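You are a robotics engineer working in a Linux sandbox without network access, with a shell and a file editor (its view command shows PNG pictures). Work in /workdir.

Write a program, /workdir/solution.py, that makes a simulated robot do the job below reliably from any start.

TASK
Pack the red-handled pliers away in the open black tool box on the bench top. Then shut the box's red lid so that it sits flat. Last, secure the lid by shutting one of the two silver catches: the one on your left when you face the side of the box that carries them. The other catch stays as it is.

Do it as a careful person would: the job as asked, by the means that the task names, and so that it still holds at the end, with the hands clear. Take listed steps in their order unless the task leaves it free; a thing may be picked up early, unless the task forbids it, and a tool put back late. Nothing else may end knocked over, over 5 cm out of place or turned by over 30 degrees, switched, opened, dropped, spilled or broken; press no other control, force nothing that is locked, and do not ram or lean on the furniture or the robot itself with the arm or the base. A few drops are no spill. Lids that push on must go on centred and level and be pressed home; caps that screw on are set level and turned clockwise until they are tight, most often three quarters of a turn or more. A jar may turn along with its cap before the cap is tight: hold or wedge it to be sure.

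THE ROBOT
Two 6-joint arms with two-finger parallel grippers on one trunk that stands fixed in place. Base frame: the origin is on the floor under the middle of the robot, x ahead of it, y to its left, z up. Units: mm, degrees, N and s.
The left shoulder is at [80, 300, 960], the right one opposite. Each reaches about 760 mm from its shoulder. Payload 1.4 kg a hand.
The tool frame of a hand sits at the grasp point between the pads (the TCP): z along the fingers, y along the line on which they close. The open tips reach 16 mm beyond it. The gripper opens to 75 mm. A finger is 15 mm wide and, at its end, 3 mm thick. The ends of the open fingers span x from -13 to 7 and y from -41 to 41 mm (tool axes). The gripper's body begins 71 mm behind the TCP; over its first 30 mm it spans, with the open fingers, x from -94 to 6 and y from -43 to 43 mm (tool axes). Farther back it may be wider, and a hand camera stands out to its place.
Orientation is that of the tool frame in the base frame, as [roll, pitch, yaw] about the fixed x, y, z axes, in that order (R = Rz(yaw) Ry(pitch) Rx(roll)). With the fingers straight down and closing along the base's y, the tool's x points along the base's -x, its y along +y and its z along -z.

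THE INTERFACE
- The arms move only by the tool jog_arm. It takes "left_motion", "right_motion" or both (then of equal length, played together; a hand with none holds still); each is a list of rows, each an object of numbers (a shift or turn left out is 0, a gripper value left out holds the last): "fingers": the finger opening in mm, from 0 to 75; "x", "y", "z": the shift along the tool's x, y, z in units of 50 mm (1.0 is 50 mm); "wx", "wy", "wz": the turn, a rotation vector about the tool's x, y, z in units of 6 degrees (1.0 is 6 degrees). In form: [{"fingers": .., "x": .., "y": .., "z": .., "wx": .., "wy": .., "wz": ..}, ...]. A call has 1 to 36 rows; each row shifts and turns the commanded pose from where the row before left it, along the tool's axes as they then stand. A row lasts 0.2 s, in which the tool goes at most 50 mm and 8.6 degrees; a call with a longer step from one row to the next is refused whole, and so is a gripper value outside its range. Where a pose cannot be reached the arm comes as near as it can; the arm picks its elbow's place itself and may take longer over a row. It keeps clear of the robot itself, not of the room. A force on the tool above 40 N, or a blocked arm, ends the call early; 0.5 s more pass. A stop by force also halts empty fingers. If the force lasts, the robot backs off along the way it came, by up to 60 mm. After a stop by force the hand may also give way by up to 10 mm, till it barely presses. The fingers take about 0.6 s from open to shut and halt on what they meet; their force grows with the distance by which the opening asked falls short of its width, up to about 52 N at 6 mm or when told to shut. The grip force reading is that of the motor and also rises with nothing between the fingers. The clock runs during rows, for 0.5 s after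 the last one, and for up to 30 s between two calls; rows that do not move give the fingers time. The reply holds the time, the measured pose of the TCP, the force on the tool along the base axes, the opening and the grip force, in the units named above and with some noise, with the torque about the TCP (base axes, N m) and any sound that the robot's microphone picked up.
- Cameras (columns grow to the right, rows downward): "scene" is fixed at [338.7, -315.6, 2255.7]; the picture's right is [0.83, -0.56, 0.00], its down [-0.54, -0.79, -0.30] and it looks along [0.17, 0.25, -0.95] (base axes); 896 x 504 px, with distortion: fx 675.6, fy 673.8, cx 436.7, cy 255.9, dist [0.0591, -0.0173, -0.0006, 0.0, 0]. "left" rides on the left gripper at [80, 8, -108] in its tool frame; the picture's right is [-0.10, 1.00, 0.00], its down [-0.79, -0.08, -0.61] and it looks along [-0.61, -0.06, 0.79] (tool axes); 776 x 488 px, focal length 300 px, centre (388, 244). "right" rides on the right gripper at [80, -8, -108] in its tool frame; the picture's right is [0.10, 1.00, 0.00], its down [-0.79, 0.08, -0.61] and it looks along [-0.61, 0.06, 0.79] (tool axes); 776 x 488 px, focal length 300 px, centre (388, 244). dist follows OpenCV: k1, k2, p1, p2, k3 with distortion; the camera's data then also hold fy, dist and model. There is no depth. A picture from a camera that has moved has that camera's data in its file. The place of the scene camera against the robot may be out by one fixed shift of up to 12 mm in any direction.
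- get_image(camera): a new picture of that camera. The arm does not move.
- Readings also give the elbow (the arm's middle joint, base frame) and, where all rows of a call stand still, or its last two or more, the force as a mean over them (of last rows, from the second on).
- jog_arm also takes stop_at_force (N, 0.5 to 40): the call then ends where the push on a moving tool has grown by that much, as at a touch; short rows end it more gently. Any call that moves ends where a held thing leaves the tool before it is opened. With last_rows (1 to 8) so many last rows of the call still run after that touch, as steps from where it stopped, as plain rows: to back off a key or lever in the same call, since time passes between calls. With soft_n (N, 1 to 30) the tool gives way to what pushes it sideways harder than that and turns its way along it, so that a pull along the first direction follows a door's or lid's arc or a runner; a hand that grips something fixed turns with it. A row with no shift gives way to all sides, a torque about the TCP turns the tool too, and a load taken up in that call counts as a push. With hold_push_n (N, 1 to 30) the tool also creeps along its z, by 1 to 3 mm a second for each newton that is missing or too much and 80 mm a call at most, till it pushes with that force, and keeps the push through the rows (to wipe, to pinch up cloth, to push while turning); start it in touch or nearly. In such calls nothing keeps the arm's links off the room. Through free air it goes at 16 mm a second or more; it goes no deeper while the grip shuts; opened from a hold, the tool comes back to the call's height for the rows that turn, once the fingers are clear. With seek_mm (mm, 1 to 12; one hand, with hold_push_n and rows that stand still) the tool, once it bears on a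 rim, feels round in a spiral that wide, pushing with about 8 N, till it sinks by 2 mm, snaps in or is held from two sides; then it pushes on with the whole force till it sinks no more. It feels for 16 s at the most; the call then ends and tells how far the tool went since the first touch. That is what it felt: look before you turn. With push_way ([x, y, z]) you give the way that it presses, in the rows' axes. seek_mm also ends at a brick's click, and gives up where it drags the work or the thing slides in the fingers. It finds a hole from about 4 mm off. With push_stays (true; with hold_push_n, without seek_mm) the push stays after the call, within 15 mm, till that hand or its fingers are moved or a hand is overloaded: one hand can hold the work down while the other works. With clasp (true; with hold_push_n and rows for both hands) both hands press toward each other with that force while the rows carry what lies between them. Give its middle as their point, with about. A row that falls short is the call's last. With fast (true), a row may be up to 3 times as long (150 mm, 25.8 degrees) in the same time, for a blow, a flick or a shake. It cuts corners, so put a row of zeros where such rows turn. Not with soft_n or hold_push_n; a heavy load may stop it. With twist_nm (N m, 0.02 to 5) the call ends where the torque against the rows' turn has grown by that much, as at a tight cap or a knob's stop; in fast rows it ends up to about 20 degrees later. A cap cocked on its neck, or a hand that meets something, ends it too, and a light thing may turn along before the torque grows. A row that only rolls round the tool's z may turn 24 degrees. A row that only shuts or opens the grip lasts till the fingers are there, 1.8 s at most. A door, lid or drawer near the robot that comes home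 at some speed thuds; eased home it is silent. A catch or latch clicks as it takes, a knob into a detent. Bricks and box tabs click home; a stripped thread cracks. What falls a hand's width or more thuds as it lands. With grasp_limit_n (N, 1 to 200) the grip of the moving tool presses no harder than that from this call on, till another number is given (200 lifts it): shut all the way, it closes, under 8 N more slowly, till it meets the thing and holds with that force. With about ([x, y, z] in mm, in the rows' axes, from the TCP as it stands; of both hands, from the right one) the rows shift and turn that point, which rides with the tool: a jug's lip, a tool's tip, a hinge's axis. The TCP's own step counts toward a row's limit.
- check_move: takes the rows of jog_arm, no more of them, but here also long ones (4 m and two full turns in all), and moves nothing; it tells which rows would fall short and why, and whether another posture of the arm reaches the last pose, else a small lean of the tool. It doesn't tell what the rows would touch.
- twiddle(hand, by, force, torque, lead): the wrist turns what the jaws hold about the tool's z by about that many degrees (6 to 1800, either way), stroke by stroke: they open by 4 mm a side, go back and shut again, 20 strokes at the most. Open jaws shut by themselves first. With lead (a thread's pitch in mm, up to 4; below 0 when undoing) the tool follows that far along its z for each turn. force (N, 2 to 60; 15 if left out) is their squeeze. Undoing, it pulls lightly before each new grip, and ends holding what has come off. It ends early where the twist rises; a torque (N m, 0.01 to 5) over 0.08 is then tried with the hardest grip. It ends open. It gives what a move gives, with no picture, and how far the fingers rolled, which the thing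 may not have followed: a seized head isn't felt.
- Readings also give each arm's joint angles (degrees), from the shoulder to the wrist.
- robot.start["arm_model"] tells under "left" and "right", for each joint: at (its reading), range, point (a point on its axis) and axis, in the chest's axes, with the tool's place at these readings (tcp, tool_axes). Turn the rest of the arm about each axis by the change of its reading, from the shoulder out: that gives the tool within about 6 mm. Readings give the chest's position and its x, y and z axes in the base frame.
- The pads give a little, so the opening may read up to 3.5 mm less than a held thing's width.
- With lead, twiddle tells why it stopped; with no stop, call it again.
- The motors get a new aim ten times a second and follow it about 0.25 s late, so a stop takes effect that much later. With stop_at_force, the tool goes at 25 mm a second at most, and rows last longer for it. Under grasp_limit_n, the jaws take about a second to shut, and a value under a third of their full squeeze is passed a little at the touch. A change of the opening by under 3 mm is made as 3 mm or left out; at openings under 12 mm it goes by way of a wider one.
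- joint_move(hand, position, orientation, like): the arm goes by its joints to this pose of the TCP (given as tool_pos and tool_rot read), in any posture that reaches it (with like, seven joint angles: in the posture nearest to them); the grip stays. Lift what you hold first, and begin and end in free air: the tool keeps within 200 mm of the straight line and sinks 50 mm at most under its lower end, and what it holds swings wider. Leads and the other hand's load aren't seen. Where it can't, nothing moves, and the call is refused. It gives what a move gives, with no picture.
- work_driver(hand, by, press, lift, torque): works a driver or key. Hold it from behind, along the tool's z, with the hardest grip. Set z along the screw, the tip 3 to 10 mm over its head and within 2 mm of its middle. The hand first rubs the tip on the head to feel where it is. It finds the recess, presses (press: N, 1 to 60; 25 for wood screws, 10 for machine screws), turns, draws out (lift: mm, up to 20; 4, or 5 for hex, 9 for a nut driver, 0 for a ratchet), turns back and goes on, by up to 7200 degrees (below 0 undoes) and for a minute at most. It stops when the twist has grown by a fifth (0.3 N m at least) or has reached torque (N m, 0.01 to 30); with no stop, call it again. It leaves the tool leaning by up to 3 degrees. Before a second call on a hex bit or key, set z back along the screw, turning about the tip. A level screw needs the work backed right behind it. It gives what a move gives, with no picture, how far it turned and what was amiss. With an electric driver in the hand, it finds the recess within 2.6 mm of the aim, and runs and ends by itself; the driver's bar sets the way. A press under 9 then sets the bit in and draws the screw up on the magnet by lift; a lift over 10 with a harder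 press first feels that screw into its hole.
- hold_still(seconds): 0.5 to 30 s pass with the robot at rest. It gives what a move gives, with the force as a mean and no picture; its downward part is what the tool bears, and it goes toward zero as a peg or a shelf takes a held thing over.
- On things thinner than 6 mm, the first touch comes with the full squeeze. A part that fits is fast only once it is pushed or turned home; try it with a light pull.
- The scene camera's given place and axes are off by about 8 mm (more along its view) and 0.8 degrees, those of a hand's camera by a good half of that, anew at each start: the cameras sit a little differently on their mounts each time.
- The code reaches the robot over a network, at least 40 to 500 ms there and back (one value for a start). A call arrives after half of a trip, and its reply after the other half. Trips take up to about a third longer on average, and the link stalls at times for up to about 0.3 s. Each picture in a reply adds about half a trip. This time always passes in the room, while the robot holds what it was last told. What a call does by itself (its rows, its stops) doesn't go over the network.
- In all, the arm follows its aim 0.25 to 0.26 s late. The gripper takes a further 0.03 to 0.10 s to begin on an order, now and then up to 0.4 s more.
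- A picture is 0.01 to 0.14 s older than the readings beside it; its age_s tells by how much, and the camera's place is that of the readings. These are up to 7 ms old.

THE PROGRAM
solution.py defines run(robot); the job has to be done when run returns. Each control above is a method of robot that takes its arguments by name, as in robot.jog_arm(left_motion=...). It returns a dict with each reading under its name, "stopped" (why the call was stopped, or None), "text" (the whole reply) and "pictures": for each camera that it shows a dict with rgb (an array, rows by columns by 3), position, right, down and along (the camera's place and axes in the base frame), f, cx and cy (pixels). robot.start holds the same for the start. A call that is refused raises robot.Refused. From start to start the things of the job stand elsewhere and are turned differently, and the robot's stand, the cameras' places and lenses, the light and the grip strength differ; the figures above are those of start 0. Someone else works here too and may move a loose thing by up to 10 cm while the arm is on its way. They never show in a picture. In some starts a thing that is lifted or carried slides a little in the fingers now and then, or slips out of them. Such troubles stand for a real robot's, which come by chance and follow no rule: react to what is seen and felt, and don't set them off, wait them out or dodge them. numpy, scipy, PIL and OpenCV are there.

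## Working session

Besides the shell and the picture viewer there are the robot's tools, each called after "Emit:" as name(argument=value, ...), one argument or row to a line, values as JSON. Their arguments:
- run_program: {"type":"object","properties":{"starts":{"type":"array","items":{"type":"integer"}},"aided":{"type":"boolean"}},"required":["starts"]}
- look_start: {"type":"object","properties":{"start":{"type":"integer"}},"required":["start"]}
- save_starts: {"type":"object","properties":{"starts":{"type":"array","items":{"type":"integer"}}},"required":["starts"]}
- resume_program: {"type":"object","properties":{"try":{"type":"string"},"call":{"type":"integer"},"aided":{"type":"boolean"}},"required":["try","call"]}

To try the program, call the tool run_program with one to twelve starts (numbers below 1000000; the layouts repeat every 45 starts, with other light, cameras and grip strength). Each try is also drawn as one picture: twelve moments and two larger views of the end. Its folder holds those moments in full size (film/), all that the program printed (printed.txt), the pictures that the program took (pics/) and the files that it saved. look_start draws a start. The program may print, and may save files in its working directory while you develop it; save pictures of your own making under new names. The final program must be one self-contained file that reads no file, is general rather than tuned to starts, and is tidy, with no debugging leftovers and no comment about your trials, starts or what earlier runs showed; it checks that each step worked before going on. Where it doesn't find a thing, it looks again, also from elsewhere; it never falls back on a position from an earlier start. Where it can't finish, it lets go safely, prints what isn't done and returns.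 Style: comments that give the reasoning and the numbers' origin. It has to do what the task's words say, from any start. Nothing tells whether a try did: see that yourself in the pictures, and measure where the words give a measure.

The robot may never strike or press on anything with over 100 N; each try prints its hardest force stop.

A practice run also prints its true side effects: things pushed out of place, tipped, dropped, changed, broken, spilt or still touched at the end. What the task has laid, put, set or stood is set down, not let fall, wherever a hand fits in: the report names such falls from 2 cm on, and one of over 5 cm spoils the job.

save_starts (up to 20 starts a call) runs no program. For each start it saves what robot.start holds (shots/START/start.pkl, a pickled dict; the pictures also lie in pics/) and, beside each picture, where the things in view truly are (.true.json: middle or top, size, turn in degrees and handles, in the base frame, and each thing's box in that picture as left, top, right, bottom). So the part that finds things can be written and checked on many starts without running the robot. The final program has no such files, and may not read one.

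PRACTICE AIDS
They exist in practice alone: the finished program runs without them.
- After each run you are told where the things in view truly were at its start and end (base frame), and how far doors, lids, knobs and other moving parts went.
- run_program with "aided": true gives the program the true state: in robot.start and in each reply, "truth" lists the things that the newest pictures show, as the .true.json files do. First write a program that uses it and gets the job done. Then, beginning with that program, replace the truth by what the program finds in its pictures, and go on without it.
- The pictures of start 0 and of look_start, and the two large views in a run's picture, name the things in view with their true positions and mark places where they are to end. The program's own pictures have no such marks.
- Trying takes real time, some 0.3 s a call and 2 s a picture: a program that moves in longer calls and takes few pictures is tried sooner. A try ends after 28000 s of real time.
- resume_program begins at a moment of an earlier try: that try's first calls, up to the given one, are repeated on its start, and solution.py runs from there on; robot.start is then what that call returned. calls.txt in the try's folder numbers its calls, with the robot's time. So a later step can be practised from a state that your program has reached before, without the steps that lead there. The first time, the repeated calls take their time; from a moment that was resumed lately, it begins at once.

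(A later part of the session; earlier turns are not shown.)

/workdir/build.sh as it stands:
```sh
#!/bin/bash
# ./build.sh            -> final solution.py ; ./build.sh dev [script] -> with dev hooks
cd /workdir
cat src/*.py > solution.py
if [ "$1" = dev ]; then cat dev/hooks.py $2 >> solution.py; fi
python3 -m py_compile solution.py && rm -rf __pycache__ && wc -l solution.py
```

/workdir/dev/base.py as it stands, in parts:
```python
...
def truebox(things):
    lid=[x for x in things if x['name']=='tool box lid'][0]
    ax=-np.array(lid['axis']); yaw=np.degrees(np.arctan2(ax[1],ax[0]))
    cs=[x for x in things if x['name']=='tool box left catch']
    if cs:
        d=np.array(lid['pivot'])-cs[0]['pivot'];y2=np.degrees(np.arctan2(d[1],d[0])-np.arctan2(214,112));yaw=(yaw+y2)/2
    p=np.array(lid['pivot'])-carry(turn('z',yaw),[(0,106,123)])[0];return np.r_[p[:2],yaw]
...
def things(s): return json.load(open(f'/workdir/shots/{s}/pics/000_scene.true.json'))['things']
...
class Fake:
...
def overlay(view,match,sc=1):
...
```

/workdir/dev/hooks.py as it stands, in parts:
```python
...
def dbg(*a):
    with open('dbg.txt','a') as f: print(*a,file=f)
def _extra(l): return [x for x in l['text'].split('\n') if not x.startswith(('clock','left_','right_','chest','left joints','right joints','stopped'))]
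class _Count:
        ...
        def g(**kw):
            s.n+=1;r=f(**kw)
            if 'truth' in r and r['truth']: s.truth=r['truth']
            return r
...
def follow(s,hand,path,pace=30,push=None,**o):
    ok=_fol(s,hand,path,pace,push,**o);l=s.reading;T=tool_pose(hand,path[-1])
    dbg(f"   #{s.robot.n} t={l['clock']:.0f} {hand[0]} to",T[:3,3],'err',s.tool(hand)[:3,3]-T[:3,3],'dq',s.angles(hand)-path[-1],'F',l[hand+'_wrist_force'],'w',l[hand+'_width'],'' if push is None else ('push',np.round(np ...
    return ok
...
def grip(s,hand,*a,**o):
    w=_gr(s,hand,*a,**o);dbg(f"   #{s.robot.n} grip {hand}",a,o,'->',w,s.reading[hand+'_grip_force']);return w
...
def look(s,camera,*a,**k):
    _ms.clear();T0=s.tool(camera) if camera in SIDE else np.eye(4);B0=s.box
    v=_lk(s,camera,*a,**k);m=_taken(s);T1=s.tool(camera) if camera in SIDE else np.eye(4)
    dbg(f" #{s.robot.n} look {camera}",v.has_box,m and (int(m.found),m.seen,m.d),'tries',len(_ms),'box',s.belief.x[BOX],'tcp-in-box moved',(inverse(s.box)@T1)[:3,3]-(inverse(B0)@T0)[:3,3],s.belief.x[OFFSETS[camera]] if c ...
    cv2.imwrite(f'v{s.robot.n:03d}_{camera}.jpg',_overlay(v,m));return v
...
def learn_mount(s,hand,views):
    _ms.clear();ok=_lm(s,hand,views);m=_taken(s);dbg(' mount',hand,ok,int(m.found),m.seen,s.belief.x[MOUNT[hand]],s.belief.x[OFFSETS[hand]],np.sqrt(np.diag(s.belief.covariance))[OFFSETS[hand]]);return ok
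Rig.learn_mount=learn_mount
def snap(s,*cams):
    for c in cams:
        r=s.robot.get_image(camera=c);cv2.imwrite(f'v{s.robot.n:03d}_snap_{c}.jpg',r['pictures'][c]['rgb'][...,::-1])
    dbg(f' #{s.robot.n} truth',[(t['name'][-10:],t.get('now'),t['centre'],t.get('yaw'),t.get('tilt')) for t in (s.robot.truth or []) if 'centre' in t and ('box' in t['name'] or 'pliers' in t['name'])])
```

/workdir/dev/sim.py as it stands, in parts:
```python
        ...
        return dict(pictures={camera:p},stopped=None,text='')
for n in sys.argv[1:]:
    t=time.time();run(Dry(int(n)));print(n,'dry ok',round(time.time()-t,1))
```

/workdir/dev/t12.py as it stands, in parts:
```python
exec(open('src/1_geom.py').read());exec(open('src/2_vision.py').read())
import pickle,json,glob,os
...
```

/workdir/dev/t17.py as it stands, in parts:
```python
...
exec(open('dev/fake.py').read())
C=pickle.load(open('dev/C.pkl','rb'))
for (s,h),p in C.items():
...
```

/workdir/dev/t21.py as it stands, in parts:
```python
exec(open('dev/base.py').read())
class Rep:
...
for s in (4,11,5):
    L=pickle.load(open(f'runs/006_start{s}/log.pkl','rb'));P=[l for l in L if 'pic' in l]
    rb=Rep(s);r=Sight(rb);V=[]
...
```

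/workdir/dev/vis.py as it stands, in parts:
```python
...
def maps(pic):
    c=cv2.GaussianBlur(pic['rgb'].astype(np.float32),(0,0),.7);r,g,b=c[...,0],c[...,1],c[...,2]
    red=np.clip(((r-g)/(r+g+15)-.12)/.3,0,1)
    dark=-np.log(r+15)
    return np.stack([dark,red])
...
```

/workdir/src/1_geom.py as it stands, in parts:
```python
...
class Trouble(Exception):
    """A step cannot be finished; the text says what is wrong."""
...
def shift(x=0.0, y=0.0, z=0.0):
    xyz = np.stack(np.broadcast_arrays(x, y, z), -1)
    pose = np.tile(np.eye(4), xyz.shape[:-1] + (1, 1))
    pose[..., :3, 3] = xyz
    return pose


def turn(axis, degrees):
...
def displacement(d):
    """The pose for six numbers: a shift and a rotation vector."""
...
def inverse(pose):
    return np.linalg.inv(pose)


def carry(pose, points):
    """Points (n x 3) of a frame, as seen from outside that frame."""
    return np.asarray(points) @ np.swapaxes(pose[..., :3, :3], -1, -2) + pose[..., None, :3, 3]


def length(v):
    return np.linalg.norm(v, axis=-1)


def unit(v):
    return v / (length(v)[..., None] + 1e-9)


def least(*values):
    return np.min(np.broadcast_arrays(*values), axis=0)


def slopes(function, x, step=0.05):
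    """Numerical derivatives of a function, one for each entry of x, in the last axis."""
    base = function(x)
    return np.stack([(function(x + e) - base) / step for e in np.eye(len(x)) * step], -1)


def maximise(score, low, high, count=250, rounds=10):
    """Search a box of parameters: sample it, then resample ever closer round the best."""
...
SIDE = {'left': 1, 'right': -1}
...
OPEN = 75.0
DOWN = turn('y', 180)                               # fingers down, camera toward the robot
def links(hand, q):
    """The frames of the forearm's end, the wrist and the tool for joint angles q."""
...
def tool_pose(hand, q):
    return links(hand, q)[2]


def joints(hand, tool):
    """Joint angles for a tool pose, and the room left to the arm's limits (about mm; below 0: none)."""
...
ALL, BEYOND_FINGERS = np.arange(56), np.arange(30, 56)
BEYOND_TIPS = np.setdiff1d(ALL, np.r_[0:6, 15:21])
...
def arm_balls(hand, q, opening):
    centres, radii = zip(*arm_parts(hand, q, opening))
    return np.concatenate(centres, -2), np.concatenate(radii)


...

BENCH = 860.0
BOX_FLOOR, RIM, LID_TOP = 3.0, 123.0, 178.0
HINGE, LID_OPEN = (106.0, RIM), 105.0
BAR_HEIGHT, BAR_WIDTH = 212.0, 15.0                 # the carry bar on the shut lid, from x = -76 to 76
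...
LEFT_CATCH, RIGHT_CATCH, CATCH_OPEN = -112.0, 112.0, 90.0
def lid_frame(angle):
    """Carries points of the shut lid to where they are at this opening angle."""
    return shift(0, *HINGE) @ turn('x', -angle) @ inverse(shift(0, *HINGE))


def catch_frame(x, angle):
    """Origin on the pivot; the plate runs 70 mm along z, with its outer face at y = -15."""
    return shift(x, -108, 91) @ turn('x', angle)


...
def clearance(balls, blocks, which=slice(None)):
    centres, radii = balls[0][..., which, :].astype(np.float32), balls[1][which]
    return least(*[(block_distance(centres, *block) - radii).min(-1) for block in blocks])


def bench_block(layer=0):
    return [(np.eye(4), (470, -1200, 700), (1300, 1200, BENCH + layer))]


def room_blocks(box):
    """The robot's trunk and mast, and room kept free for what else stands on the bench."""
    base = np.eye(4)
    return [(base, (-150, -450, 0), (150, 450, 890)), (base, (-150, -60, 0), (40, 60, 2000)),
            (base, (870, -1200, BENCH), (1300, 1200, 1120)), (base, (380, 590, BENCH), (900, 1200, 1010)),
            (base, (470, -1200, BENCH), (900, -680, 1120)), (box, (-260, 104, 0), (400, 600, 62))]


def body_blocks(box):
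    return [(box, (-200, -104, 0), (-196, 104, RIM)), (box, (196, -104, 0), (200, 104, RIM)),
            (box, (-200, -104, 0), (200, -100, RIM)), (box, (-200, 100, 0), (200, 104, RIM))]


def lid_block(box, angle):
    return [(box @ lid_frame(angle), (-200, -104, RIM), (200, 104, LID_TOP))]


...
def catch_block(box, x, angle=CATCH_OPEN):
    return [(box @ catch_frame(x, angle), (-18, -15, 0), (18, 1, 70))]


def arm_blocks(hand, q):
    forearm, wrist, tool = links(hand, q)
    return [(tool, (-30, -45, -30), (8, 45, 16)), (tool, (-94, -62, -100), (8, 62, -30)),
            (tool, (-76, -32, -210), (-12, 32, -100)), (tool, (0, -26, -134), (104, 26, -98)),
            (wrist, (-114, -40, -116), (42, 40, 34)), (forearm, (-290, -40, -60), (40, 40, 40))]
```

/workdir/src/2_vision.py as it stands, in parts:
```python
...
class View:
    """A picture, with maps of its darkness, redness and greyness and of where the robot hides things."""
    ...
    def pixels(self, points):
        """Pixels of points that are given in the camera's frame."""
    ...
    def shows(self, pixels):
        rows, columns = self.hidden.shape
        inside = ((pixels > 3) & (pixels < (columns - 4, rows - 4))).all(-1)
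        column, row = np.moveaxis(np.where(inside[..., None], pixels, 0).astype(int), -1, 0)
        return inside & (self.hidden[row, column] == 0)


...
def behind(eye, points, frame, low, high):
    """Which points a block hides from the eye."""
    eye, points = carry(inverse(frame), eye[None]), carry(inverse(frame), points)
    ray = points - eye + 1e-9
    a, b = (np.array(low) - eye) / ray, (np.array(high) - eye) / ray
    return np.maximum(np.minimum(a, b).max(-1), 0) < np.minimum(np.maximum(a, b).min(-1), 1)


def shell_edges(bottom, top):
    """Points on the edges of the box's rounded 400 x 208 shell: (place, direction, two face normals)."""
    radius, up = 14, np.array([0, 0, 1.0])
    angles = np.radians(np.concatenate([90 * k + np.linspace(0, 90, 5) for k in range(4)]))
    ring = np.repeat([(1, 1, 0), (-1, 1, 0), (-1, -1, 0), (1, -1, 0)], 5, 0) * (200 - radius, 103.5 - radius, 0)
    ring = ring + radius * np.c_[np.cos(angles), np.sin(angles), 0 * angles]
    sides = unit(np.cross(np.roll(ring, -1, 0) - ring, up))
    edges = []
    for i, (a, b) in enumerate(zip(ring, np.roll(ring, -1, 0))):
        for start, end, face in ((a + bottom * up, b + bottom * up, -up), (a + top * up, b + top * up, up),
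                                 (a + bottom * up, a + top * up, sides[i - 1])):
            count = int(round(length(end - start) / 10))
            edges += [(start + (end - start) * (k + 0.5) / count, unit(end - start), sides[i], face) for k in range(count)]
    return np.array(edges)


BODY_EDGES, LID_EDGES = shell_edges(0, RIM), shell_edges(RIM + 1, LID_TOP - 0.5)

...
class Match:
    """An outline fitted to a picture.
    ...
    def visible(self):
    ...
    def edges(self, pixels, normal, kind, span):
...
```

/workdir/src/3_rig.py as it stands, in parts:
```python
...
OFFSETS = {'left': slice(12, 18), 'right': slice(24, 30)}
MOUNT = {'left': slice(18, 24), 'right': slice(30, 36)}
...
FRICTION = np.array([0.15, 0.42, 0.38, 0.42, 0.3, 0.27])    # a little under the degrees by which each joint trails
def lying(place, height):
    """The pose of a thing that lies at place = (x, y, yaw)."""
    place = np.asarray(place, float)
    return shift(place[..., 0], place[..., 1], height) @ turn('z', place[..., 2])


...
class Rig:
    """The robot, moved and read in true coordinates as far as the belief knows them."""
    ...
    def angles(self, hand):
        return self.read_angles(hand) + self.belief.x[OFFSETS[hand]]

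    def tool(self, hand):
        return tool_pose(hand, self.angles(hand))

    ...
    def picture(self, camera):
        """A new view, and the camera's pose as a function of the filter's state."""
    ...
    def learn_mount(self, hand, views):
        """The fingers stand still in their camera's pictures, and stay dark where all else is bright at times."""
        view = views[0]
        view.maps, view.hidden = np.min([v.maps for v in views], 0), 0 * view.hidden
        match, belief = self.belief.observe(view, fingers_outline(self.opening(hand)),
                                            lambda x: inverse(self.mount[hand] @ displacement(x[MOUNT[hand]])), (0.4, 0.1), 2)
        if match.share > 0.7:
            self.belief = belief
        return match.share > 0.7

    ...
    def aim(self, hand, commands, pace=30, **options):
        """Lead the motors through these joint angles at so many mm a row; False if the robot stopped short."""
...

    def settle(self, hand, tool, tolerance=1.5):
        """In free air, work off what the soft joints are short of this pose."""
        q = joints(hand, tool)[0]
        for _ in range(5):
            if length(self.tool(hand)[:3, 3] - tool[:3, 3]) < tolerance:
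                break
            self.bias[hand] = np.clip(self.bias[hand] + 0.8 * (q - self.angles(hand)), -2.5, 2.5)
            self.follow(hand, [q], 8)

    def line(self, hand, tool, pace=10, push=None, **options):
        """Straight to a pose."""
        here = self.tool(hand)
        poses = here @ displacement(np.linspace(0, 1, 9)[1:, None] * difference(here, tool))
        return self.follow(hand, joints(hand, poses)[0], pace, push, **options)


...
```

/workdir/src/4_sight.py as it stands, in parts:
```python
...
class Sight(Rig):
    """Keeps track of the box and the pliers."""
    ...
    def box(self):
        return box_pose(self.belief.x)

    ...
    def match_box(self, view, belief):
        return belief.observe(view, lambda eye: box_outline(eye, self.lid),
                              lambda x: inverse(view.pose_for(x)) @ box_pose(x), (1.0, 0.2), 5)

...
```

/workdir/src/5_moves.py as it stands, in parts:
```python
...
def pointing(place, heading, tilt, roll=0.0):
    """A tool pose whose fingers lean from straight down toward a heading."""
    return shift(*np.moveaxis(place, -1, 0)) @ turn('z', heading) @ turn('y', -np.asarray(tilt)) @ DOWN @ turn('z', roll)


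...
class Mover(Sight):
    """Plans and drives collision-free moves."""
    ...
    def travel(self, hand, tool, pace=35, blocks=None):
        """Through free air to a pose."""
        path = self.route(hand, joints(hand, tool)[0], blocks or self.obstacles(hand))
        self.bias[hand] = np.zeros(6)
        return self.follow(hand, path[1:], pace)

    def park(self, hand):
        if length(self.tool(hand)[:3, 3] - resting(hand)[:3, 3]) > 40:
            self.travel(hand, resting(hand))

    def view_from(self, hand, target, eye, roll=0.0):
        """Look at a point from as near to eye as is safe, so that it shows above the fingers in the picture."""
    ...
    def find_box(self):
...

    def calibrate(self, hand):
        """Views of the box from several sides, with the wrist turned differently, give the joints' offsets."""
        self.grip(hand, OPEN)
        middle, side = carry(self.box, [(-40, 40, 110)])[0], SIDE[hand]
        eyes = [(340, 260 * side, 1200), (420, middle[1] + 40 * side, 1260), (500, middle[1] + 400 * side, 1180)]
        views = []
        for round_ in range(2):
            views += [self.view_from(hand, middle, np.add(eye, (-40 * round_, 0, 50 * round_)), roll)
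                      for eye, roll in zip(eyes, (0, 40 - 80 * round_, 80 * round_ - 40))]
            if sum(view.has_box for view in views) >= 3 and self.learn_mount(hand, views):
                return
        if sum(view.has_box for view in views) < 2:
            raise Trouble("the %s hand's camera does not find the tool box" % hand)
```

View /workdir/pics/a.png

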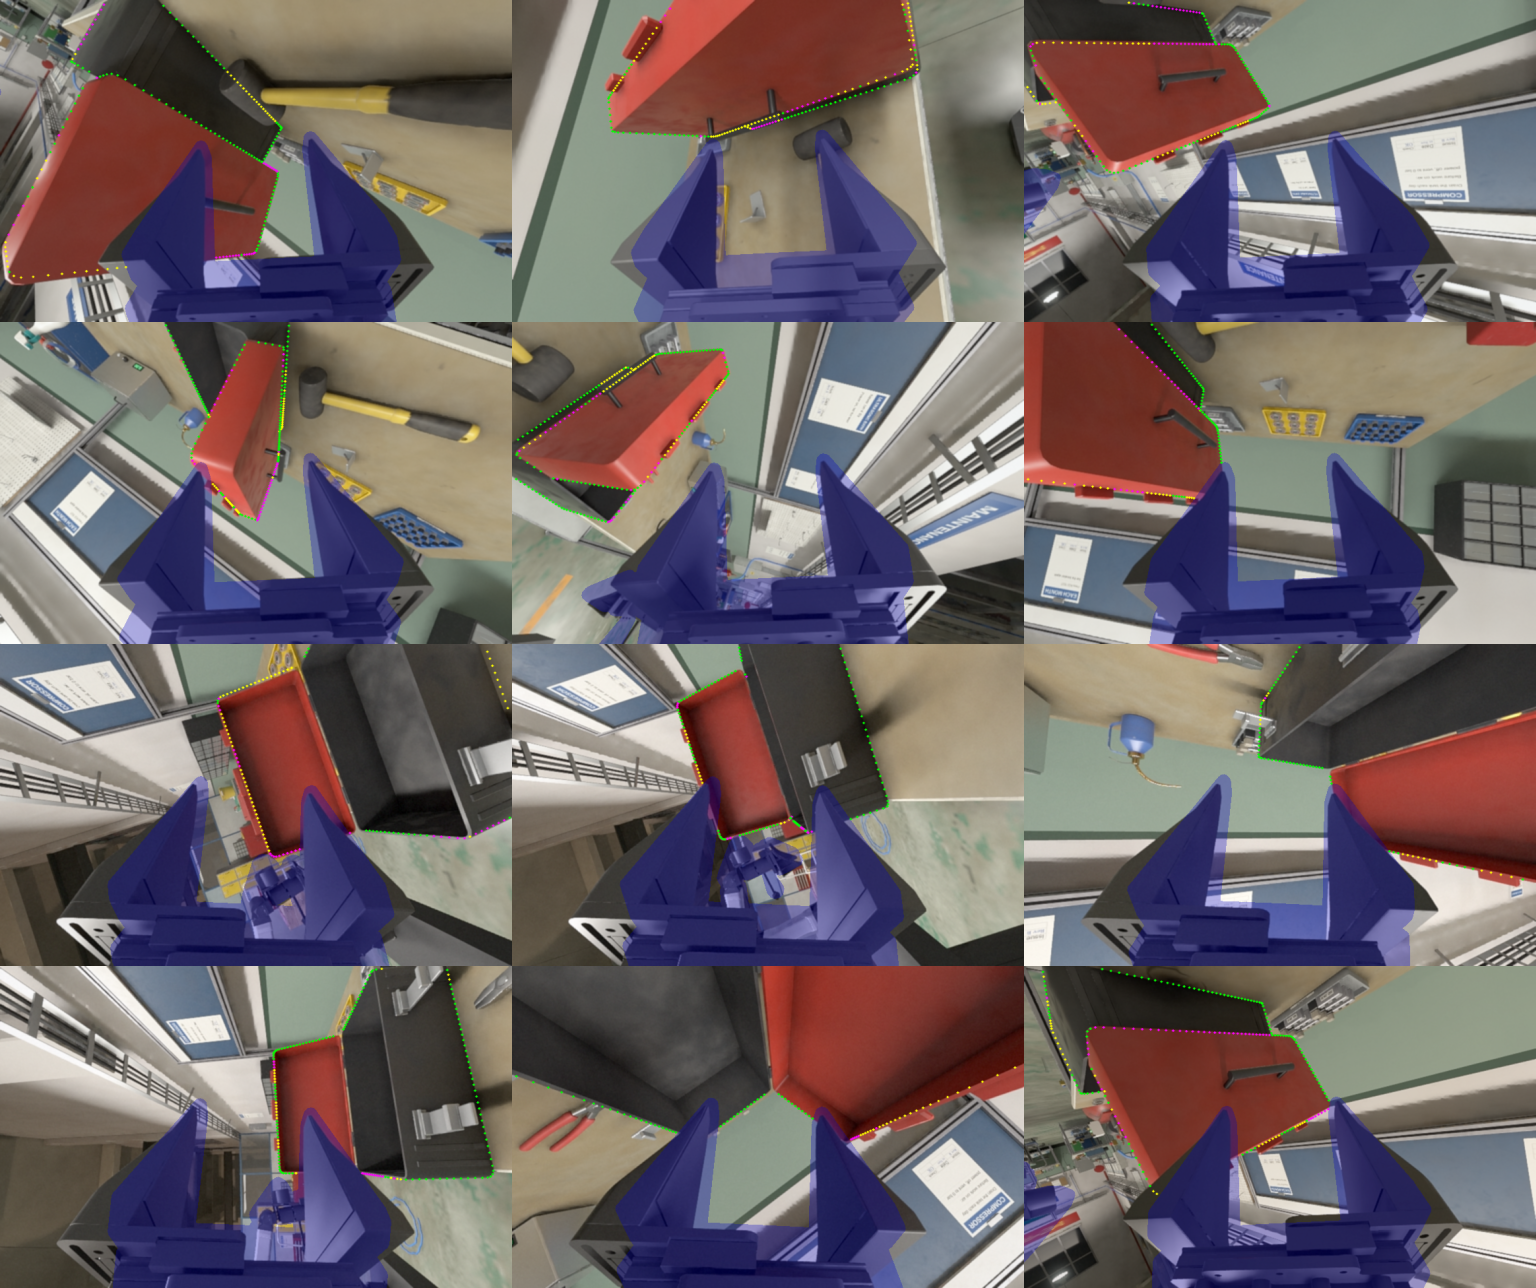

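```bash
cd /workdir; cat > dev/t22.py <<'E'
exec(open('dev/base.py').read())
from scipy.optimize import least_squares
from scipy.sparse import lil_matrix
np.set_printoptions(precision=2)
class Rep:
    def __init__(s,n): s.start=Fake(n).start
    def get_image(s,camera): return dict(pictures={camera:s.pic})
INIT={(4,'left'):[.7,.4,-1.4,2,2.3,-1.2],(4,'right'):[-.1,-.4,.1,.9,.4,.9],(11,'left'):[-.5,.9,-1,2.4,-1.2,0],(11,'right'):[.6,-.3,-.1,-1.4,1,-1.9],(5,'left'):[1.3,.4,-1.1,.9,3.3,-1],(5,'right'):[-.1,0,-.1,-.1,.1,1.1]}
C=pickle.load(open('dev/C.pkl','rb'));V=[];X0=[];keys=list(INIT)
for s in (4,11,5):
    L=pickle.load(open(f'runs/006_start{s}/log.pkl','rb'));rb=Rep(s);r=Sight(rb);B=lying(truebox(things(s)),BENCH)
    for h in SIDE:
        r.reading=rb.start;r.learn_mount(h,[View(C[s,h])]);r.belief.x[OFFSETS[h]]=INIT[s,h];X0.append(np.r_[INIT[s,h],r.belief.x[MOUNT[h]]])
        for l in L:
            if l.get('cam')==h:
                rb.pic=l['pic'];r.reading=l['state'];v=r.picture(h);v.rgb=None;v.maps=v.maps[:2].copy();v.q=joints(h,v.given@inverse(r.mount[h]))[0];v.M=r.mount[h];v.h=h;v.B=B;v.k=keys.index((s,h));V.append(v)
    del L
X0=np.array(X0)
def shell(a,y0,y1,z0,z1,rad,taper,rt):
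    up=np.array([0,0,1.]);ang=np.radians(np.concatenate([90*k+np.linspace(0,90,5) for k in range(4)]));sg=np.repeat([(1,1,0),(-1,1,0),(-1,-1,0),(1,-1,0)],5,0)
    n=np.c_[np.cos(ang),np.sin(ang),0*ang];ring=sg*(a-rad,(y1-y0)/2-rad,0)+(0,(y0+y1)/2,0)+rad*n
    lo=ring+z0*up;hi=ring+z1*up-taper*n;return lo,hi,rt
def pts(S,code):
    # code: part,i,type,t,out(3),fa,fb
    out=np.zeros((len(code['i']),3))
    for part,(lo,hi,rt) in enumerate((shell(S[0],-S[1],S[1],S[2],S[3],S[4],S[5],0),shell(*S[6:14]))):
        k=code['part']==part;i=code['i'][k];j=(i+1)%20;ty=code['ty'][k];t=code['t'][k,None]
        a=np.where((ty==1)[:,None],hi[i],lo[i]);b=np.where((ty==0)[:,None],lo[j],np.where((ty==1)[:,None],hi[j],hi[i]))
        p=a+(b-a)*t+np.where((ty==1)[:,None],rt*(code['o'][k]-code['f'][k]),0)
        out[k]=carry(lid_frame(S[14]),p) if part else p
    return out
def allcode(S,eye):
    rows=[]
    body=(np.eye(4),(-198,-102,2),(198,102,RIM-2));lid=(lid_frame(105),(-198,-102,RIM+2),(198,102,LID_TOP-2))
    for part,(lo,hi,rt) in enumerate((shell(S[0],-S[1],S[1],S[2],S[3],S[4],S[5],0),shell(*S[6:14]))):
        F=lid_frame(105) if part else np.eye(4);e=carry(inverse(F),eye[None])[0];up=np.array([0,0,1.])
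        sides=unit(np.cross(np.roll(lo,-1,0)-lo,hi-lo))
        for i in range(20):
            j=(i+1)%20
            for ty,(a,b,f) in enumerate(((lo[i],lo[j],-up),(hi[i],hi[j],up),(lo[i],hi[i],sides[i-1]))):
                n=int(round(length(b-a)/10))
                for k in range(n):
                    p=a+(b-a)*(k+.5)/n;sg=e-p
                    if (sides[i]@sg)*(f@sg)<0:
                        o=unit(np.cross(b-a,sg));o*=np.sign(o@(sides[i]+f));P=carry(F,p[None])
                        if length(P[0,1:]-HINGE)<14 or behind(eye,P,*(body if part else lid))[0] or (not part and behind(eye,eye+3*(P-eye),*lid)[0]):continue
                        if part and ty==0 and p[1]<-100 and (abs(p[0])<55 or 85<abs(p[0])<140): continue
                        rows.append((part,i,ty,(k+.5)/n,o,sides[i]+f,F[:3,:3]@o))
    return {k:np.array(c) for k,c in zip(('part','i','ty','t','o','f','ow'),zip(*rows))}
S0=np.array([200,103.5,0,123,14,0, 200,-103.5,103.5,124,177.5,14,0,3,105.]);NS=len(S0)
x=np.r_[S0,X0.ravel(),np.zeros(6*len(V))]
def rel(x,n):
    v=V[n];a=x[NS+12*v.k:NS+12*v.k+12];return inverse(tool_pose(v.h,v.q+a[:6])@v.M@displacement(a[6:]))@v.B@displacement(x[NS+72+6*n:NS+78+6*n])
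for span in (10,7,5,4,3):
    D=[]
    for n,v in enumerate(V):
        T=rel(x,n);c=allcode(x[:NS],inverse(T)[:3,3]);P=pts(x[:NS],c);loc=carry(T,P);u=v.pixels(loc);k=(loc[:,2]>30)&v.shows(u);c={a:b[k] for a,b in c.items()};P=P[k];u=u[k]
        nn=unit(v.pixels(carry(T,P+c['ow']))-u);m=Match.__new__(Match);m.view=v;off,st=m.edges(u,nn,c['part'],span);k=st>.2
        D.append(({a:b[k] for a,b in c.items()},(u+nn*off[:,None])[k],nn[k]))
    def one(x,n):
        c,u,nn=D[n];return ((V[n].pixels(carry(rel(x,n),pts(x[:NS],c)))-u)*nn).sum(1)
    sig=np.r_[[5]*14,.3,np.tile([2]*6+[1,1,1,.4,.4,.4],6),np.tile([1,1,1,.2,.2,.2],len(V))];mu=np.r_[S0,(X0*([0]*6+[1]*6)).ravel(),np.zeros(6*len(V))]
    for it in range(4):
        H=np.diag(1/sig**2);g=-(x-mu)/sig**2
        for n,v in enumerate(V):
            idx=np.r_[0:NS,NS+12*v.k:NS+12*v.k+12,NS+72+6*n:NS+78+6*n];r=one(x,n)
            def f(y): z=x.copy();z[idx]=y;return one(z,n)
            J=slopes(f,x[idx],.01);w=1/(1+(r*3/span)**2)**2/4;H[np.ix_(idx,idx)]+=J.T@(J*w[:,None]);g[idx]-=J.T@(w*r)
        x=x+np.linalg.solve(H,g)
    r=np.concatenate([one(x,n) for n in range(len(V))]);print(span,x[:NS],'med',np.median(abs(r)).round(2),'in',(abs(r)<1.6).mean().round(2),len(r),flush=True)
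print(np.sqrt(np.diag(np.linalg.inv(H)))[:NS]);print(x[NS:NS+72].reshape(6,12));print(X0[:,6:]);print('slack',x[NS+72:].reshape(-1,6).std(0))
pickle.dump((x,[rel(x,n) for n in range(len(V))]),open('dev/fit.pkl','wb'))
E
timeout 570 python3 dev/t22.py
```

```text
10 [199.24 103.82  -2.3  118.4   14.12   1.91 198.59 -99.89 107.58 124.77 178.39  14.43   1.61  -4.32 104.92] med 0.51 in 0.85 10063
7 [ 198.79  103.6    -2.15  118.92   12.89    1.48  198.48 -100.3   108.37  124.28  178.34   14.87    1.71   -3.6   104.96] med 0.46 in 0.83 10403
5 [ 198.72  103.29   -2.51  118.58   12.93    0.91  198.45 -100.    109.07  124.18  178.32   15.03    1.67   -2.84  104.97] med 0.39 in 0.88 9275
4 [198.77 103.25  -2.62 118.37  13.31   0.55 198.44 -99.94 109.61 124.07 178.41  15.02   1.73  -2.28 104.95] med 0.4 in 0.86 9875
3 [198.83 103.33  -2.66 118.23  13.66   0.49 198.27 -99.75 109.88 123.84 178.38  14.72   1.68  -2.07 104.94] med 0.41 in 0.87 9663
[0.26 0.3  0.61 0.57 0.56 0.3  0.27 0.57 0.65 0.37 0.44 0.51 0.3  0.99 0.09]
[[ 0.76  0.73 -0.67  1.29  2.35 -1.05  0.07 -6.32  7.78 -0.15  0.09  0.35]
 [-0.08 -0.14  0.62  0.26  0.39  0.83  1.36 -7.42  9.59 -0.08  0.37  0.4 ]
 [-0.31  1.43 -0.89  2.02 -1.26 -0.29  0.42 -2.69  8.48 -0.32 -0.03 -0.16]
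 [ 0.57 -0.41  0.75 -2.1   0.97 -1.42  3.34  0.88 -5.09 -0.39  0.32 -0.12]
 [ 1.26  0.79 -0.78  0.49  3.22 -1.3  -0.76  1.6  -4.73  0.3  -0.22 -0.18]
 [ 0.    0.04  0.36 -0.38  0.36  1.34  3.71  6.52  1.48 -0.81  0.18 -0.1 ]]
[[ 0.25 -4.64  6.23  0.11  0.05  0.19]
 [ 1.47 -6.41  9.09  0.16  0.14  0.12]
 [ 0.43 -1.53  7.1   0.   -0.08 -0.21]
 [ 2.53  0.75 -1.39 -0.04  0.17  0.12]
 [-1.09  0.89 -4.5   0.07 -0.05  0.03]
 [ 2.73  5.42  3.05 -0.22  0.14  0.2 ]]
slack [0.59 0.73 0.8  0.08 0.09 0.09]
```

```bash
cd /workdir; python3 - <<'E'
s=open('dev/t22.py').read()
s=s.replace("X0=np.array(X0)","""X0=np.array(X0)
def U(h,q):
    f,w,t=links(h,q);el=carry(f,[(-245,0,-60)])[0,2]
    return 9.81e-3*(1.4*el+1.0*f[2,3]+.5*w[2,3]+.8*carry(t,[(-44,0,-110)])[0,2])
for v in V: v.tau=-np.degrees(slopes(lambda q:U(v.h,q),v.q))
print(np.array([v.tau for v in V]).mean(0),np.array([v.tau for v in V]).std(0))""")
s=s.replace("177.5,14,0,3,105.])","177.5,14,0,0,105.,0,0,0,0,0,0,0,0])")
s=s.replace("tool_pose(v.h,v.q+a[:6])","tool_pose(v.h,v.q+a[:6]+np.r_[0,x[15:20]]*v.tau+np.r_[0,0,0,x[20:23]]*np.tanh(v.tau/.1))")
s=s.replace("sig=np.r_[[5]*14,.3,","sig=np.r_[[5]*14,.3,.3,.3,1,1,1,.5,.5,.5,").replace("(10,7,5,4,3)","(9,5,3)")
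open('dev/t23.py','w').write(s)
E
timeout 570 python3 dev/t23.py
```

```text
[0.   7.44 5.94 0.95 0.1  0.  ] [0.   2.58 0.85 0.31 0.16 0.  ]
9 [199.54 104.02  -3.78 116.93  14.62   1.51 198.84 -98.8  108.8  125.09 178.74  14.37   1.64  -4.78 104.88   0.04   0.01   0.47   0.35  -0.    -0.1    0.04  -0.  ] med 0.5 in 0.86 10013
5 [199.06 103.64  -3.2  117.68  13.86   0.64 198.59 -99.32 109.62 124.28 178.29  14.64   1.78  -4.15 104.91   0.04   0.     0.44   0.05  -0.    -0.18   0.06  -0.  ] med 0.39 in 0.85 10132
3 [199.2  103.79  -3.37 117.28  14.22   0.32 198.56 -98.91 110.13 124.03 178.45  14.55   1.55  -2.91 104.9    0.04   0.     0.43   0.03  -0.    -0.18   0.07  -0.  ] med 0.38 in 0.87 9972
[0.27 0.3  0.69 0.66 0.54 0.29 0.27 0.65 0.7  0.38 0.46 0.51 0.31 1.01 0.09 0.01 0.02 0.07 0.28 1.   0.11 0.06 0.5 ]
[[ 0.65  0.17 -0.24  0.94  2.19 -1.19  0.3  -6.34  8.36 -0.07  0.14  0.3 ]
 [-0.1  -0.69  0.88 -0.02  0.41  0.84  1.41 -7.53  9.69 -0.02  0.39  0.39]
 [-0.29  1.05 -0.85  1.82 -1.25 -0.27  0.3  -2.75  8.22 -0.25 -0.04 -0.12]
 [ 0.48 -1.01  1.14 -2.5   0.9  -1.54  3.2   0.68 -4.29 -0.31  0.33 -0.07]
 [ 1.29  0.17 -0.43  0.19  3.23 -1.3  -0.67  1.34 -4.3   0.33 -0.26 -0.25]
 [ 0.09 -0.66  0.77 -0.71  0.56  1.39  3.7   6.16  1.72 -0.8   0.2  -0.08]]
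[[ 0.25 -4.64  6.23  0.11  0.05  0.19]
 [ 1.47 -6.41  9.09  0.16  0.14  0.12]
 [ 0.43 -1.53  7.1   0.   -0.08 -0.21]
 [ 2.53  0.75 -1.39 -0.04  0.17  0.12]
 [-1.09  0.89 -4.5   0.07 -0.05  0.03]
 [ 2.73  5.42  3.05 -0.22  0.14  0.2 ]]
slack [0.59 0.68 0.7  0.09 0.07 0.09]
```

```bash
cd /workdir; python3 - <<'E'
s=open('src/2_vision.py').read()
s=s.replace('''def shell_edges(bottom, top):''','''def shell_edges(bottom, top, wider=0.0):''')
s=s.replace('''* (200 - radius, 103.5 - radius, 0)
    ring = ring + radius * np.c_[np.cos(angles), np.sin(angles), 0 * angles]''','''* (199 - radius, 103.5 + wider - radius, 0)
    ring = ring + radius * np.c_[np.cos(angles), np.sin(angles), 0 * angles] + (0, wider, 0)''')
s=s.replace("BODY_EDGES, LID_EDGES = shell_edges(0, RIM), shell_edges(RIM + 1, LID_TOP - 0.5)","""BODY_EDGES, LID_EDGES = shell_edges(1.3, RIM - 0.8), shell_edges(RIM, LID_TOP - 0.3, 1.2)
LID_EDGES = LID_EDGES[(np.abs(LID_EDGES[:, 0] - (0, -104, RIM)) > (140, 2, 2)).any(1)]     # keepers and a lip break that edge""")
open('src/2_vision.py','w').write(s)
s=open('src/1_geom.py').read()
s=s.replace("BENCH = 860.0","BENCH = 856.0")
open('src/1_geom.py','w').write(s)
E
cat > dev/t21.py <<'E'
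exec(open('dev/base.py').read())
class Rep:
    def __init__(s,n): s.start=Fake(n).start
    def get_image(s,camera): return dict(pictures={camera:s.pic})
bad=0;n=0;ims=[];F=pickle.load(open('dev/fit.pkl','rb'))[1];sh=[]
for s in (4,11,5):
    L=pickle.load(open(f'runs/006_start{s}/log.pkl','rb'));P=[l for l in L if 'pic' in l]
    rb=Rep(s);r=Sight(rb);V=[]
    for l in P:
        rb.pic=l['pic'];r.reading=l['state']
        if l['cam']=='scene': r.look('scene');b0=r.belief;continue
        v=r.picture(l['cam']);m,_=r.match_box(v,b0);Pt=m.visible()[0]
        e=np.median(length(v.pixels(carry(m.place(m.d),Pt))-v.pixels(carry(F[n]@shift(z=-4),Pt))));n+=1;sh.append(m.share)
        if e>3 or m.share<.65:
            bad+=e>3;print(s,l['cam'],m.found,m.seen,round(m.share,2),'px',e.round(1),m.d);ims.append(cv2.resize(overlay(v,m),None,fx=.66,fy=.66,interpolation=cv2.INTER_AREA))
print(bad,n,np.percentile(sh,[5,25,50,75])*100)
ims=(ims+[0*ims[0]]*9)[:9];cv2.imwrite('pics/a.png',np.vstack([np.hstack(ims[i:i+3]) for i in range(0,9,3)]))
E
timeout 500 python3 dev/t21.py
```

```text
4 left 92 142 0.65 px 1.2 [-0.3  0.6  2.1 -0.6 -0.1 -0.4]
11 left 136 165 0.82 px 3.2 [-0.3 -0.   0.9  1.4  0.1  0.3]
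11 right 46 72 0.64 px 4.5 [-0.6  0.1 -0.2  0.9  0.3 -0.1]
11 right 73 116 0.63 px 3.2 [-1.  -0.7  0.5  0.7 -0.2 -0.4]
5 left 28 30 0.93 px 3.6 [ 0.8 -1.1  0.  -0.1  0.  -0.2]
5 right 48 71 0.68 px 3.0 [ 1.3 -1.3  0.2  0.4 -0.   0. ]
5 right 80 113 0.71 px 9.5 [ 1.7  0.2 -1.   0.1  0.   0.4]
6 84 [68.1 77.9 85.  92.7]
```

```bash
cd /workdir
python3 - <<'E'
s=open('src/3_rig.py').read()
a=s.index('    def settle(');b=s.index('    def line(')
s=s[:a]+'''    def settle(self, hand, tool, tolerance=2.0):
        """In free air, work off what the soft joints are short of the place they were last sent to."""
        for _ in range(4):
            miss = tool[:3, 3] - self.tool(hand)[:3, 3]
            if length(miss) < tolerance:
                break
            # The elbow sticks and then jumps by a degree, so the other joints do most of it.
            slope = slopes(lambda q: tool_pose(hand, q)[:3, 3], self.angles(hand))
            shares = slope.T * np.array([1, 1, 0.4, 3, 3, 0])[:, None]
            step = 0.9 * shares @ np.linalg.solve(slope @ shares + np.eye(3), miss)
            lag = np.clip(self.lag[hand] + 3 * step, -FRICTION, FRICTION)
            command = self.command[hand] + step + lag - self.lag[hand]
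            self.bias[hand], self.lag[hand] = self.bias[hand] + step, lag
            self.aim(hand, [command], 8)

'''+s[b:]
s=s.replace('''        view = views[0]
        view.maps, view.hidden = np.min([v.maps for v in views], 0), 0 * view.hidden
''','''        view = View(self.robot.start['pictures'][hand])
        view.maps = np.min([view.maps] + [v.maps for v in views], 0)
''').replace("match.share > 0.7","match.share > 0.8")
open('src/3_rig.py','w').write(s)
s=open('src/5_moves.py').read()
a=s.index('    def calibrate(')
s=s[:a]+'''    def calibrate(self, hand):
        """Views of the box from several sides, with the wrist turned differently, give the joints' offsets."""
        self.grip(hand, OPEN)
        middle, side = carry(self.box, [(-40, 40, 110)])[0], SIDE[hand]
        eyes = [(340, 260 * side, 1200), (400, middle[1] + 80 * side, 1260), (480, middle[1] + 400 * side, 1180)]
        before, views = self.belief, []
        for round_ in range(3):
            views += [self.view_from(hand, middle, np.add(eye, (-40 * round_, 0, 40 * round_)), roll * (-1) ** round_)
                      for eye, roll in zip(eyes, (0, 40, -40))]
            # Go through them again, the clearest first, so that no doubtful one misleads the rest.
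            self.belief = before
            mounted, left = self.learn_mount(hand, views), list(views)
            while left:
                tries = [self.match_box(view, self.belief) + (view,) for view in left]
                match, belief, view = max(tries, key=lambda t: t[0].found * t[0].share ** 3)
                if match.found < 40 or match.share < 0.6:
                    break
                self.belief = belief
                left.remove(view)
            if len(views) - len(left) >= 3 and (mounted or round_ == 2):
                return
        raise Trouble("the %s hand's camera does not find the tool box" % hand)
'''
open('src/5_moves.py','w').write(s)
s=open('dev/hooks.py').read()
s+='''_st=Rig.settle
def settle(s,hand,tool,*a):
    n=s.robot.n;_st(s,hand,tool,*a);dbg(f'   #{s.robot.n} settle {s.robot.n-n}x err',s.tool(hand)[:3,3]-tool[:3,3])
Rig.settle=settle
'''
s=s.replace("dbg(f' #{s.robot.n} truth'","dbg(f' #{s.robot.n} truth'").replace(",s.belief.x[OFFSETS[hand]],np.sqrt(np.diag(s.belief.covariance))[OFFSETS[hand]])",")")
s=s.replace("if not x.startswith(","if x and not x.startswith(")
open('dev/hooks.py','w').write(s)
E
cat > src/7_lid.py <<'E'


# ---------------------------------------------------------------- the lid and the catch

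BAR_OPENING = 38.0                                  # 11 mm of room on each side of the bar
TIP, TIP_RADIUS = shift(z=11), 5.0                  # the shut fingers' end, taken as a ball


def bar_grip(box, plan, angle):
    """The tool on the carry bar. It leans along the bar, and may swing round it while the lid turns."""
    x, lean, first, last = np.moveaxis(plan, -1, 0)
    swing = last + (first - last) * angle / LID_OPEN
    return (box @ lid_frame(angle) @ shift(x, 0, BAR_HEIGHT) @ turn('x', swing) @ turn('y', -lean) @ DOWN @ shift(3, 0, 1))


def plan_lid(box, hand, start, others):
    def score(plan):
        rooms = []
        for angle, back in [(start, 60)] + [(angle, 0) for angle in np.linspace(start, 0, 6)]:
            q, room = joints(hand, bar_grip(box, plan, angle) @ shift(z=-back))
            balls = arm_balls(hand, q, BAR_OPENING)
            lid = lid_block(box, angle)
            rooms += [room, clearance(balls, others), 3 * clearance(balls, lid), 1.5 * clearance(balls, lid, BEYOND_FINGERS)]
        return np.minimum(least(*rooms), 35) - 0.04 * np.abs(plan[:, 2] - plan[:, 3]) - 0.05 * plan[:, 1]

    return maximise(score, (-45, 0, -20, -65), (20, 62, 70, 50), 150)


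def catch_touch(box, plan, angle, depth=0.0):
    """The tool with its shut fingertips on the catch's outer face, while that stands at this angle."""
    heading, tilt, roll, last_heading, last_tilt = np.moveaxis(plan, -1, 0)
    share = np.clip(angle / CATCH_OPEN, 0, 1)
    place = carry(catch_frame(LEFT_CATCH, angle), [(0, depth - 15 - TIP_RADIUS, 46)])[0]
    return box @ pointing(place, last_heading + share * (heading - last_heading), last_tilt + share * (tilt - last_tilt), roll) @ inverse(TIP)


def plan_catch(box, hand, others):
    def score(plan):
        rooms = []
        for angle, depth, back in [(90, -14, 60), (90, -14, 0), (60, 0, 0), (30, 0, 0), (0, 0, 0), (0, 0, 50)]:
            q, room = joints(hand, catch_touch(box, plan, angle, depth) @ shift(z=-back))
            balls = arm_balls(hand, q, 0)
            rooms += [room, 10 + clearance(balls, others), 25 + 3 * clearance(balls, catch_block(box, LEFT_CATCH, angle), BEYOND_TIPS)]
        straight = catch_touch(box, plan, 0)[:, :3, 2] @ box[:3, 1]
        return np.minimum(least(*rooms), 30) + 30 * straight

    return maximise(score, (20, 50, -180, 30, 50), (100, 95, 180, 100, 95), 150)
E
cat > dev/t24.py <<'E'
exec(open('dev/base.py').read())
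for s in range(30):
    b=truebox(things(s));B=lying(b,BENCH)
    o=bench_block(20)+room_blocks(B)+body_blocks(B)
    p,v=plan_lid(B,'left',105,o);q=joints('left',bar_grip(B,p,0))[0]
    c,w=plan_catch(B,'right',o+lid_block(B,0)+catch_block(B,RIGHT_CATCH)+arm_blocks('left',q))
    print(s,b,'lid',p,round(v,1),'catch',c,round(w,1),joints('right',catch_touch(B,c,0))[0].round())
E
timeout 500 python3 dev/t24.py
```

```text
0 [677.4 -30.7   4. ] lid [-45.   49.9   3.1 -40.5] 18.1 catch [46.6 66.9 60.8 73.1 75.5] 56.7 [-4. 52. 53. 45. 17.  2.]
1 [708.4 163.1   2.4] lid [-45.   49.3  18.  -27.4] 24.3 catch [35.2 58.1 90.6 82.8 90. ] 59.3 [ 15.  71.  45. -26.  20.  90.]
2 [691.9 -43.5   9.7] lid [-43.9  50.1   8.1 -48.3] 15.6 catch [40.8 67.6 61.8 62.6 76.7] 54.2 [-6. 54. 51. 36. 17. 12.]
3 [668.5 122.2 -11.7] lid [-44.1  50.9  14.9 -24.7] 19.6 catch [79.9 66.6 78.1 90.  90. ] 60.0 [ 16.  47.  90. -47.  28.  78.]
4 [660. -19.   0.] lid [-45.   49.7  22.5 -32.3] 21.1 catch [68.4 71.  55.4 80.4 75.3] 58.1 [-2. 46. 61. 46. 17. -6.]
5 [676.   58.3 -18.1] lid [-45.   51.9   9.  -49.5] 10.8 catch [37.2 78.6 57.8 90.  90. ] 60.0 [ 11.  38. 102. -51.  30.  58.]
6 [720.1  81.6  -5.9] lid [-44.9  50.2   8.1 -46.1] 16.1 catch [42.6 70.7 57.3 85.6 85.7] 59.5 [  9.  54.  66. -17.  20.  45.]
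7 [716.9  65.4  -9.3] lid [-44.7  48.5   8.8 -62.4] 14.7 catch [24.1 72.  31.4 87.8 88.7] 59.9 [  9.  47.  80. -33.  20.  28.]
8 [696.5 152.    1.4] lid [-45.   48.8  19.  -23.3] 27.0 catch [70.1 70.2 85.1 83.2 90.6] 59.3 [ 14.  65.  57. -34.  20.  87.]
9 [667.6  70.9   7.4] lid [-44.6  48.7   7.  -22.1] 28.4 catch [44.6 71.6 54.4 76.9 76.9] 57.7 [ 6. 54. 50. 34. 18.  8.]
10 [710. 127.   0.] lid [-45.   49.6  15.6 -31.9] 21.6 catch [ 63.8  65.5 -62.3  84.9  95. ] 59.3 [ 14.  51.  89. -64.  20. -48.]
11 [685.  46.   0.] lid [-45.   49.6   6.6 -30.8] 22.6 catch [33.7 63.5 75.5 82.9 76.7] 58.3 [ 5. 55. 52. 33. 18. 28.]
12 [684.  144.    0.6] lid [-45.   48.3  16.9 -18.7] 30.6 catch [45.5 75.6 51.7 84.7 85.6] 59.5 [ 15.  54.  64. -15.  20.  39.]
13 [651.9 187.   -1.7] lid [-41.1  51.4  23.5  23.1] 29.2 catch [48.3 69.1 64.4 90.  90. ] 60.0 [ 20.  55.  72. -37.  21.  64.]
14 [723.2  64.    1.7] lid [-44.6  50.1  16.4 -44. ] 16.3 catch [23.1 70.8 69.4 77.7 80.5] 58.0 [ 6. 61. 45. 14. 19. 40.]
15 [710.  -2.   0.] lid [-45.   50.1   4.4 -48.5] 15.7 catch [20.  68.8 53.9 78.  76.8] 57.9 [-0. 55. 48. 36. 18.  7.]
16 [675.2 -14.1 -26.2] lid [-45.   60.7  -2.6 -29.5] -30.6 catch [43.2 70.9 84.7 90.  90. ] 60.0 [  6.  35. 114. -59.  32.  85.]
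17 [694.2 159.9 -17.4] lid [-45.   61.3  -0.7 -12.9] -40.9 catch [77.1 69.6 69.4 90.  90. ] 60.0 [ 22.  49.  85. -44.  39.  69.]
18 [680.7  65.9 -30.8] lid [-45.  62. -20. -20.] -192.3 catch [23.2 79.7 23.8 90.  90. ] 60.0 [ 22.  28. 115. -53.  52.  24.]
19 [682.2 130.5  21.7] lid [-45.   48.8   9.3 -23.4] 27.4 catch [ 29.8  61.4 103.9  60.1  82.2] 54.0 [ 9. 71. 34. 10. 19. 80.]
20 [690.9 -35.8  18.1] lid [-36.   50.    0.1 -50.2] 15.5 catch [ 30.4  56.8 106.5  52.7  77.2] 51.2 [-8. 61. 46. 31. 17. 59.]
21 [680.1  99.1  21.1] lid [-44.9  49.2   9.8 -26.1] 25.4 catch [ 27.9  59.9 107.2  59.7  79.7] 53.7 [ 6. 68. 37. 20. 18. 74.]
22 [707.  193.9  17.6] lid [-45.   48.9  10.8 -24.4] 26.6 catch [ 52.8  67.7 -47.6  70.3  95. ] 56.5 [ 17.  63.  61. -50.  19. -33.]
23 [678.8 -34.8  -3.9] lid [-45.   50.2  10.1 -42.4] 17.1 catch [68.9 70.4 62.8 82.7 75.4] 58.3 [-3. 48. 59. 44. 17.  3.]
24 [684.4 -37.7   4.6] lid [-44.4  50.    4.6 -44.3] 16.7 catch [20.4 70.5 40.5 70.8 73.2] 56.4 [ -4.  50.  52.  47.  20. -17.]
25 [701.1  95.7  20.5] lid [-45.   49.6  10.5 -32. ] 21.8 catch [23.4 68.2 83.  56.6 95. ] 53.1 [  5.  74.  47. -46.  19.  98.]
26 [682.3   4.5 -16.8] lid [-44.1  48.6   8.4 -62.1] 14.7 catch [20.9 79.8 32.8 90.  90. ] 60.0 [  5.  35. 104. -49.  22.  33.]
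27 [685.1 169.1  -8.1] lid [-44.5  50.5  16.7 -41.2] 16.5 catch [ 57.2  70.6 -55.7  90.   90. ] 60.0 [ 23.  41.  98. -48.  31. -56.]
28 [713.5  10.1  13.9] lid [-42.8  49.8   0.3 -47.2] 16.1 catch [43.7 68.9 62.2 59.9 79.3] 53.6 [-2. 63. 39. 25. 18. 27.]
29 [705.9  46.9 -30.7] lid [-45.  62. -20. -20.] -270.2 catch [91.8 68.1 75.4 90.  90. ] 60.0 [ 16.  38. 107. -54.  46.  75.]
```

```bash
cd /workdir; cat > dev/x2.py <<'E'
def run(robot):
    m=Mover(robot);m.find_box()
    for h in ('right','left'):
        m.calibrate(h)
        if h=='right': m.park(h)
    h='left';o=bench_block(20)+room_blocks(m.box)+body_blocks(m.box)
    p,v=plan_lid(m.box,h,105,o);dbg('lid plan',p,v)
    m.grip(h,BAR_OPENING)
    m.travel(h,bar_grip(m.box,p,105)@shift(z=-60));m.look(h)
    T=bar_grip(m.box,p,105)@shift(z=-30);m.line(h,T);m.settle(h,T)
    T=bar_grip(m.box,p,105);m.line(h,T);m.settle(h,T);snap(m,h)
    m.grip(h,0,20);snap(m,h)
    def ang():
        t=carry(inverse(m.box),[m.tool(h)[:3,3]])[0];return np.degrees(np.arctan2(t[2]-123,106-t[1]))-40,np.hypot(t[2]-123,106-t[1])
    a0=105
    for a in (90,75,60,45,30,15,5,0,-4):
        m.follow(h,joints(h,bar_grip(m.box,p,np.linspace(a0,a,5)))[0],6);a0=a;dbg('a',a,np.round(ang(),1));snap(m,'scene')
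        if a in (75,30):
            m.grip(h,34);snap(m,'scene');m.grip(h,0,20)
    m.lid=0
    g='right'
    c,w=plan_catch(m.box,g,o+lid_block(m.box,0)+catch_block(m.box,RIGHT_CATCH)+arm_blocks(h,m.angles(h)));dbg('catch plan',c,w)
    m.grip(g,0)
    m.travel(g,catch_touch(m.box,c,90,-14)@shift(z=-60));m.look(g)
    T=catch_touch(m.box,c,90,-14);m.line(g,T);m.settle(g,T);snap(m,g)
    a0=90
    for a in (75,60,45,30,15,0):
        m.follow(g,[joints(g,catch_touch(m.box,c,b))[0] for b in np.linspace(a0,a,4)],6);a0=a;dbg('c',a);snap(m,g)
    for f in (5,10,15,20,28):
        m.follow(g,[joints(g,catch_touch(m.box,c,0))[0]],6,push=f*m.box[:3,1]);snap(m,g)
    m.line(g,catch_touch(m.box,c,0)@shift(z=-50));snap(m,g,'scene')
    m.grip(h,BAR_OPENING);m.line(h,m.tool(h)@shift(z=-60));m.catch=0;m.park(h);m.park(g);m.look('scene');snap(m)
E
sed -i 's/def get_image(s,camera):/def get_image(s,camera):/' dev/sim.py
python3 - <<'E'
s=open('/workdir/dev/sim.py').read()
s=s.replace("for n in sys.argv[1:]:","Mover.calibrate=lambda s,h:None\nfor n in sys.argv[1:]:")
open('/workdir/dev/sim.py','w').write(s)
E
./build.sh dev dev/x2.py; timeout 200 python3 dev/sim.py 9 12; grep -E "plan|^a " /tmp/dry/dbg.txt | head -12
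```

```text
1037 solution.py
9 dry ok 7.5
12 dry ok 6.8
lid plan [-45.   48.5  10.  -20.3] 29.614544270438692
a 90 [ 88.9 134.5]
a 75 [ 73.7 134.8]
a 60 [ 58.9 127.6]
a 45 [ 42.8 127.9]
a 30 [ 26.8 128.8]
a 15 [ 11.  130.4]
a 5 [  0.6 131.7]
a 0 [ -4.6 132.4]
a -4 [ -8.7 132.9]
catch plan [25.  75.9 47.5 78.2 76.6] 58.04452187586057
lid plan [-44.9  48.5  20.1 -20.5] 29.124343732418325
```

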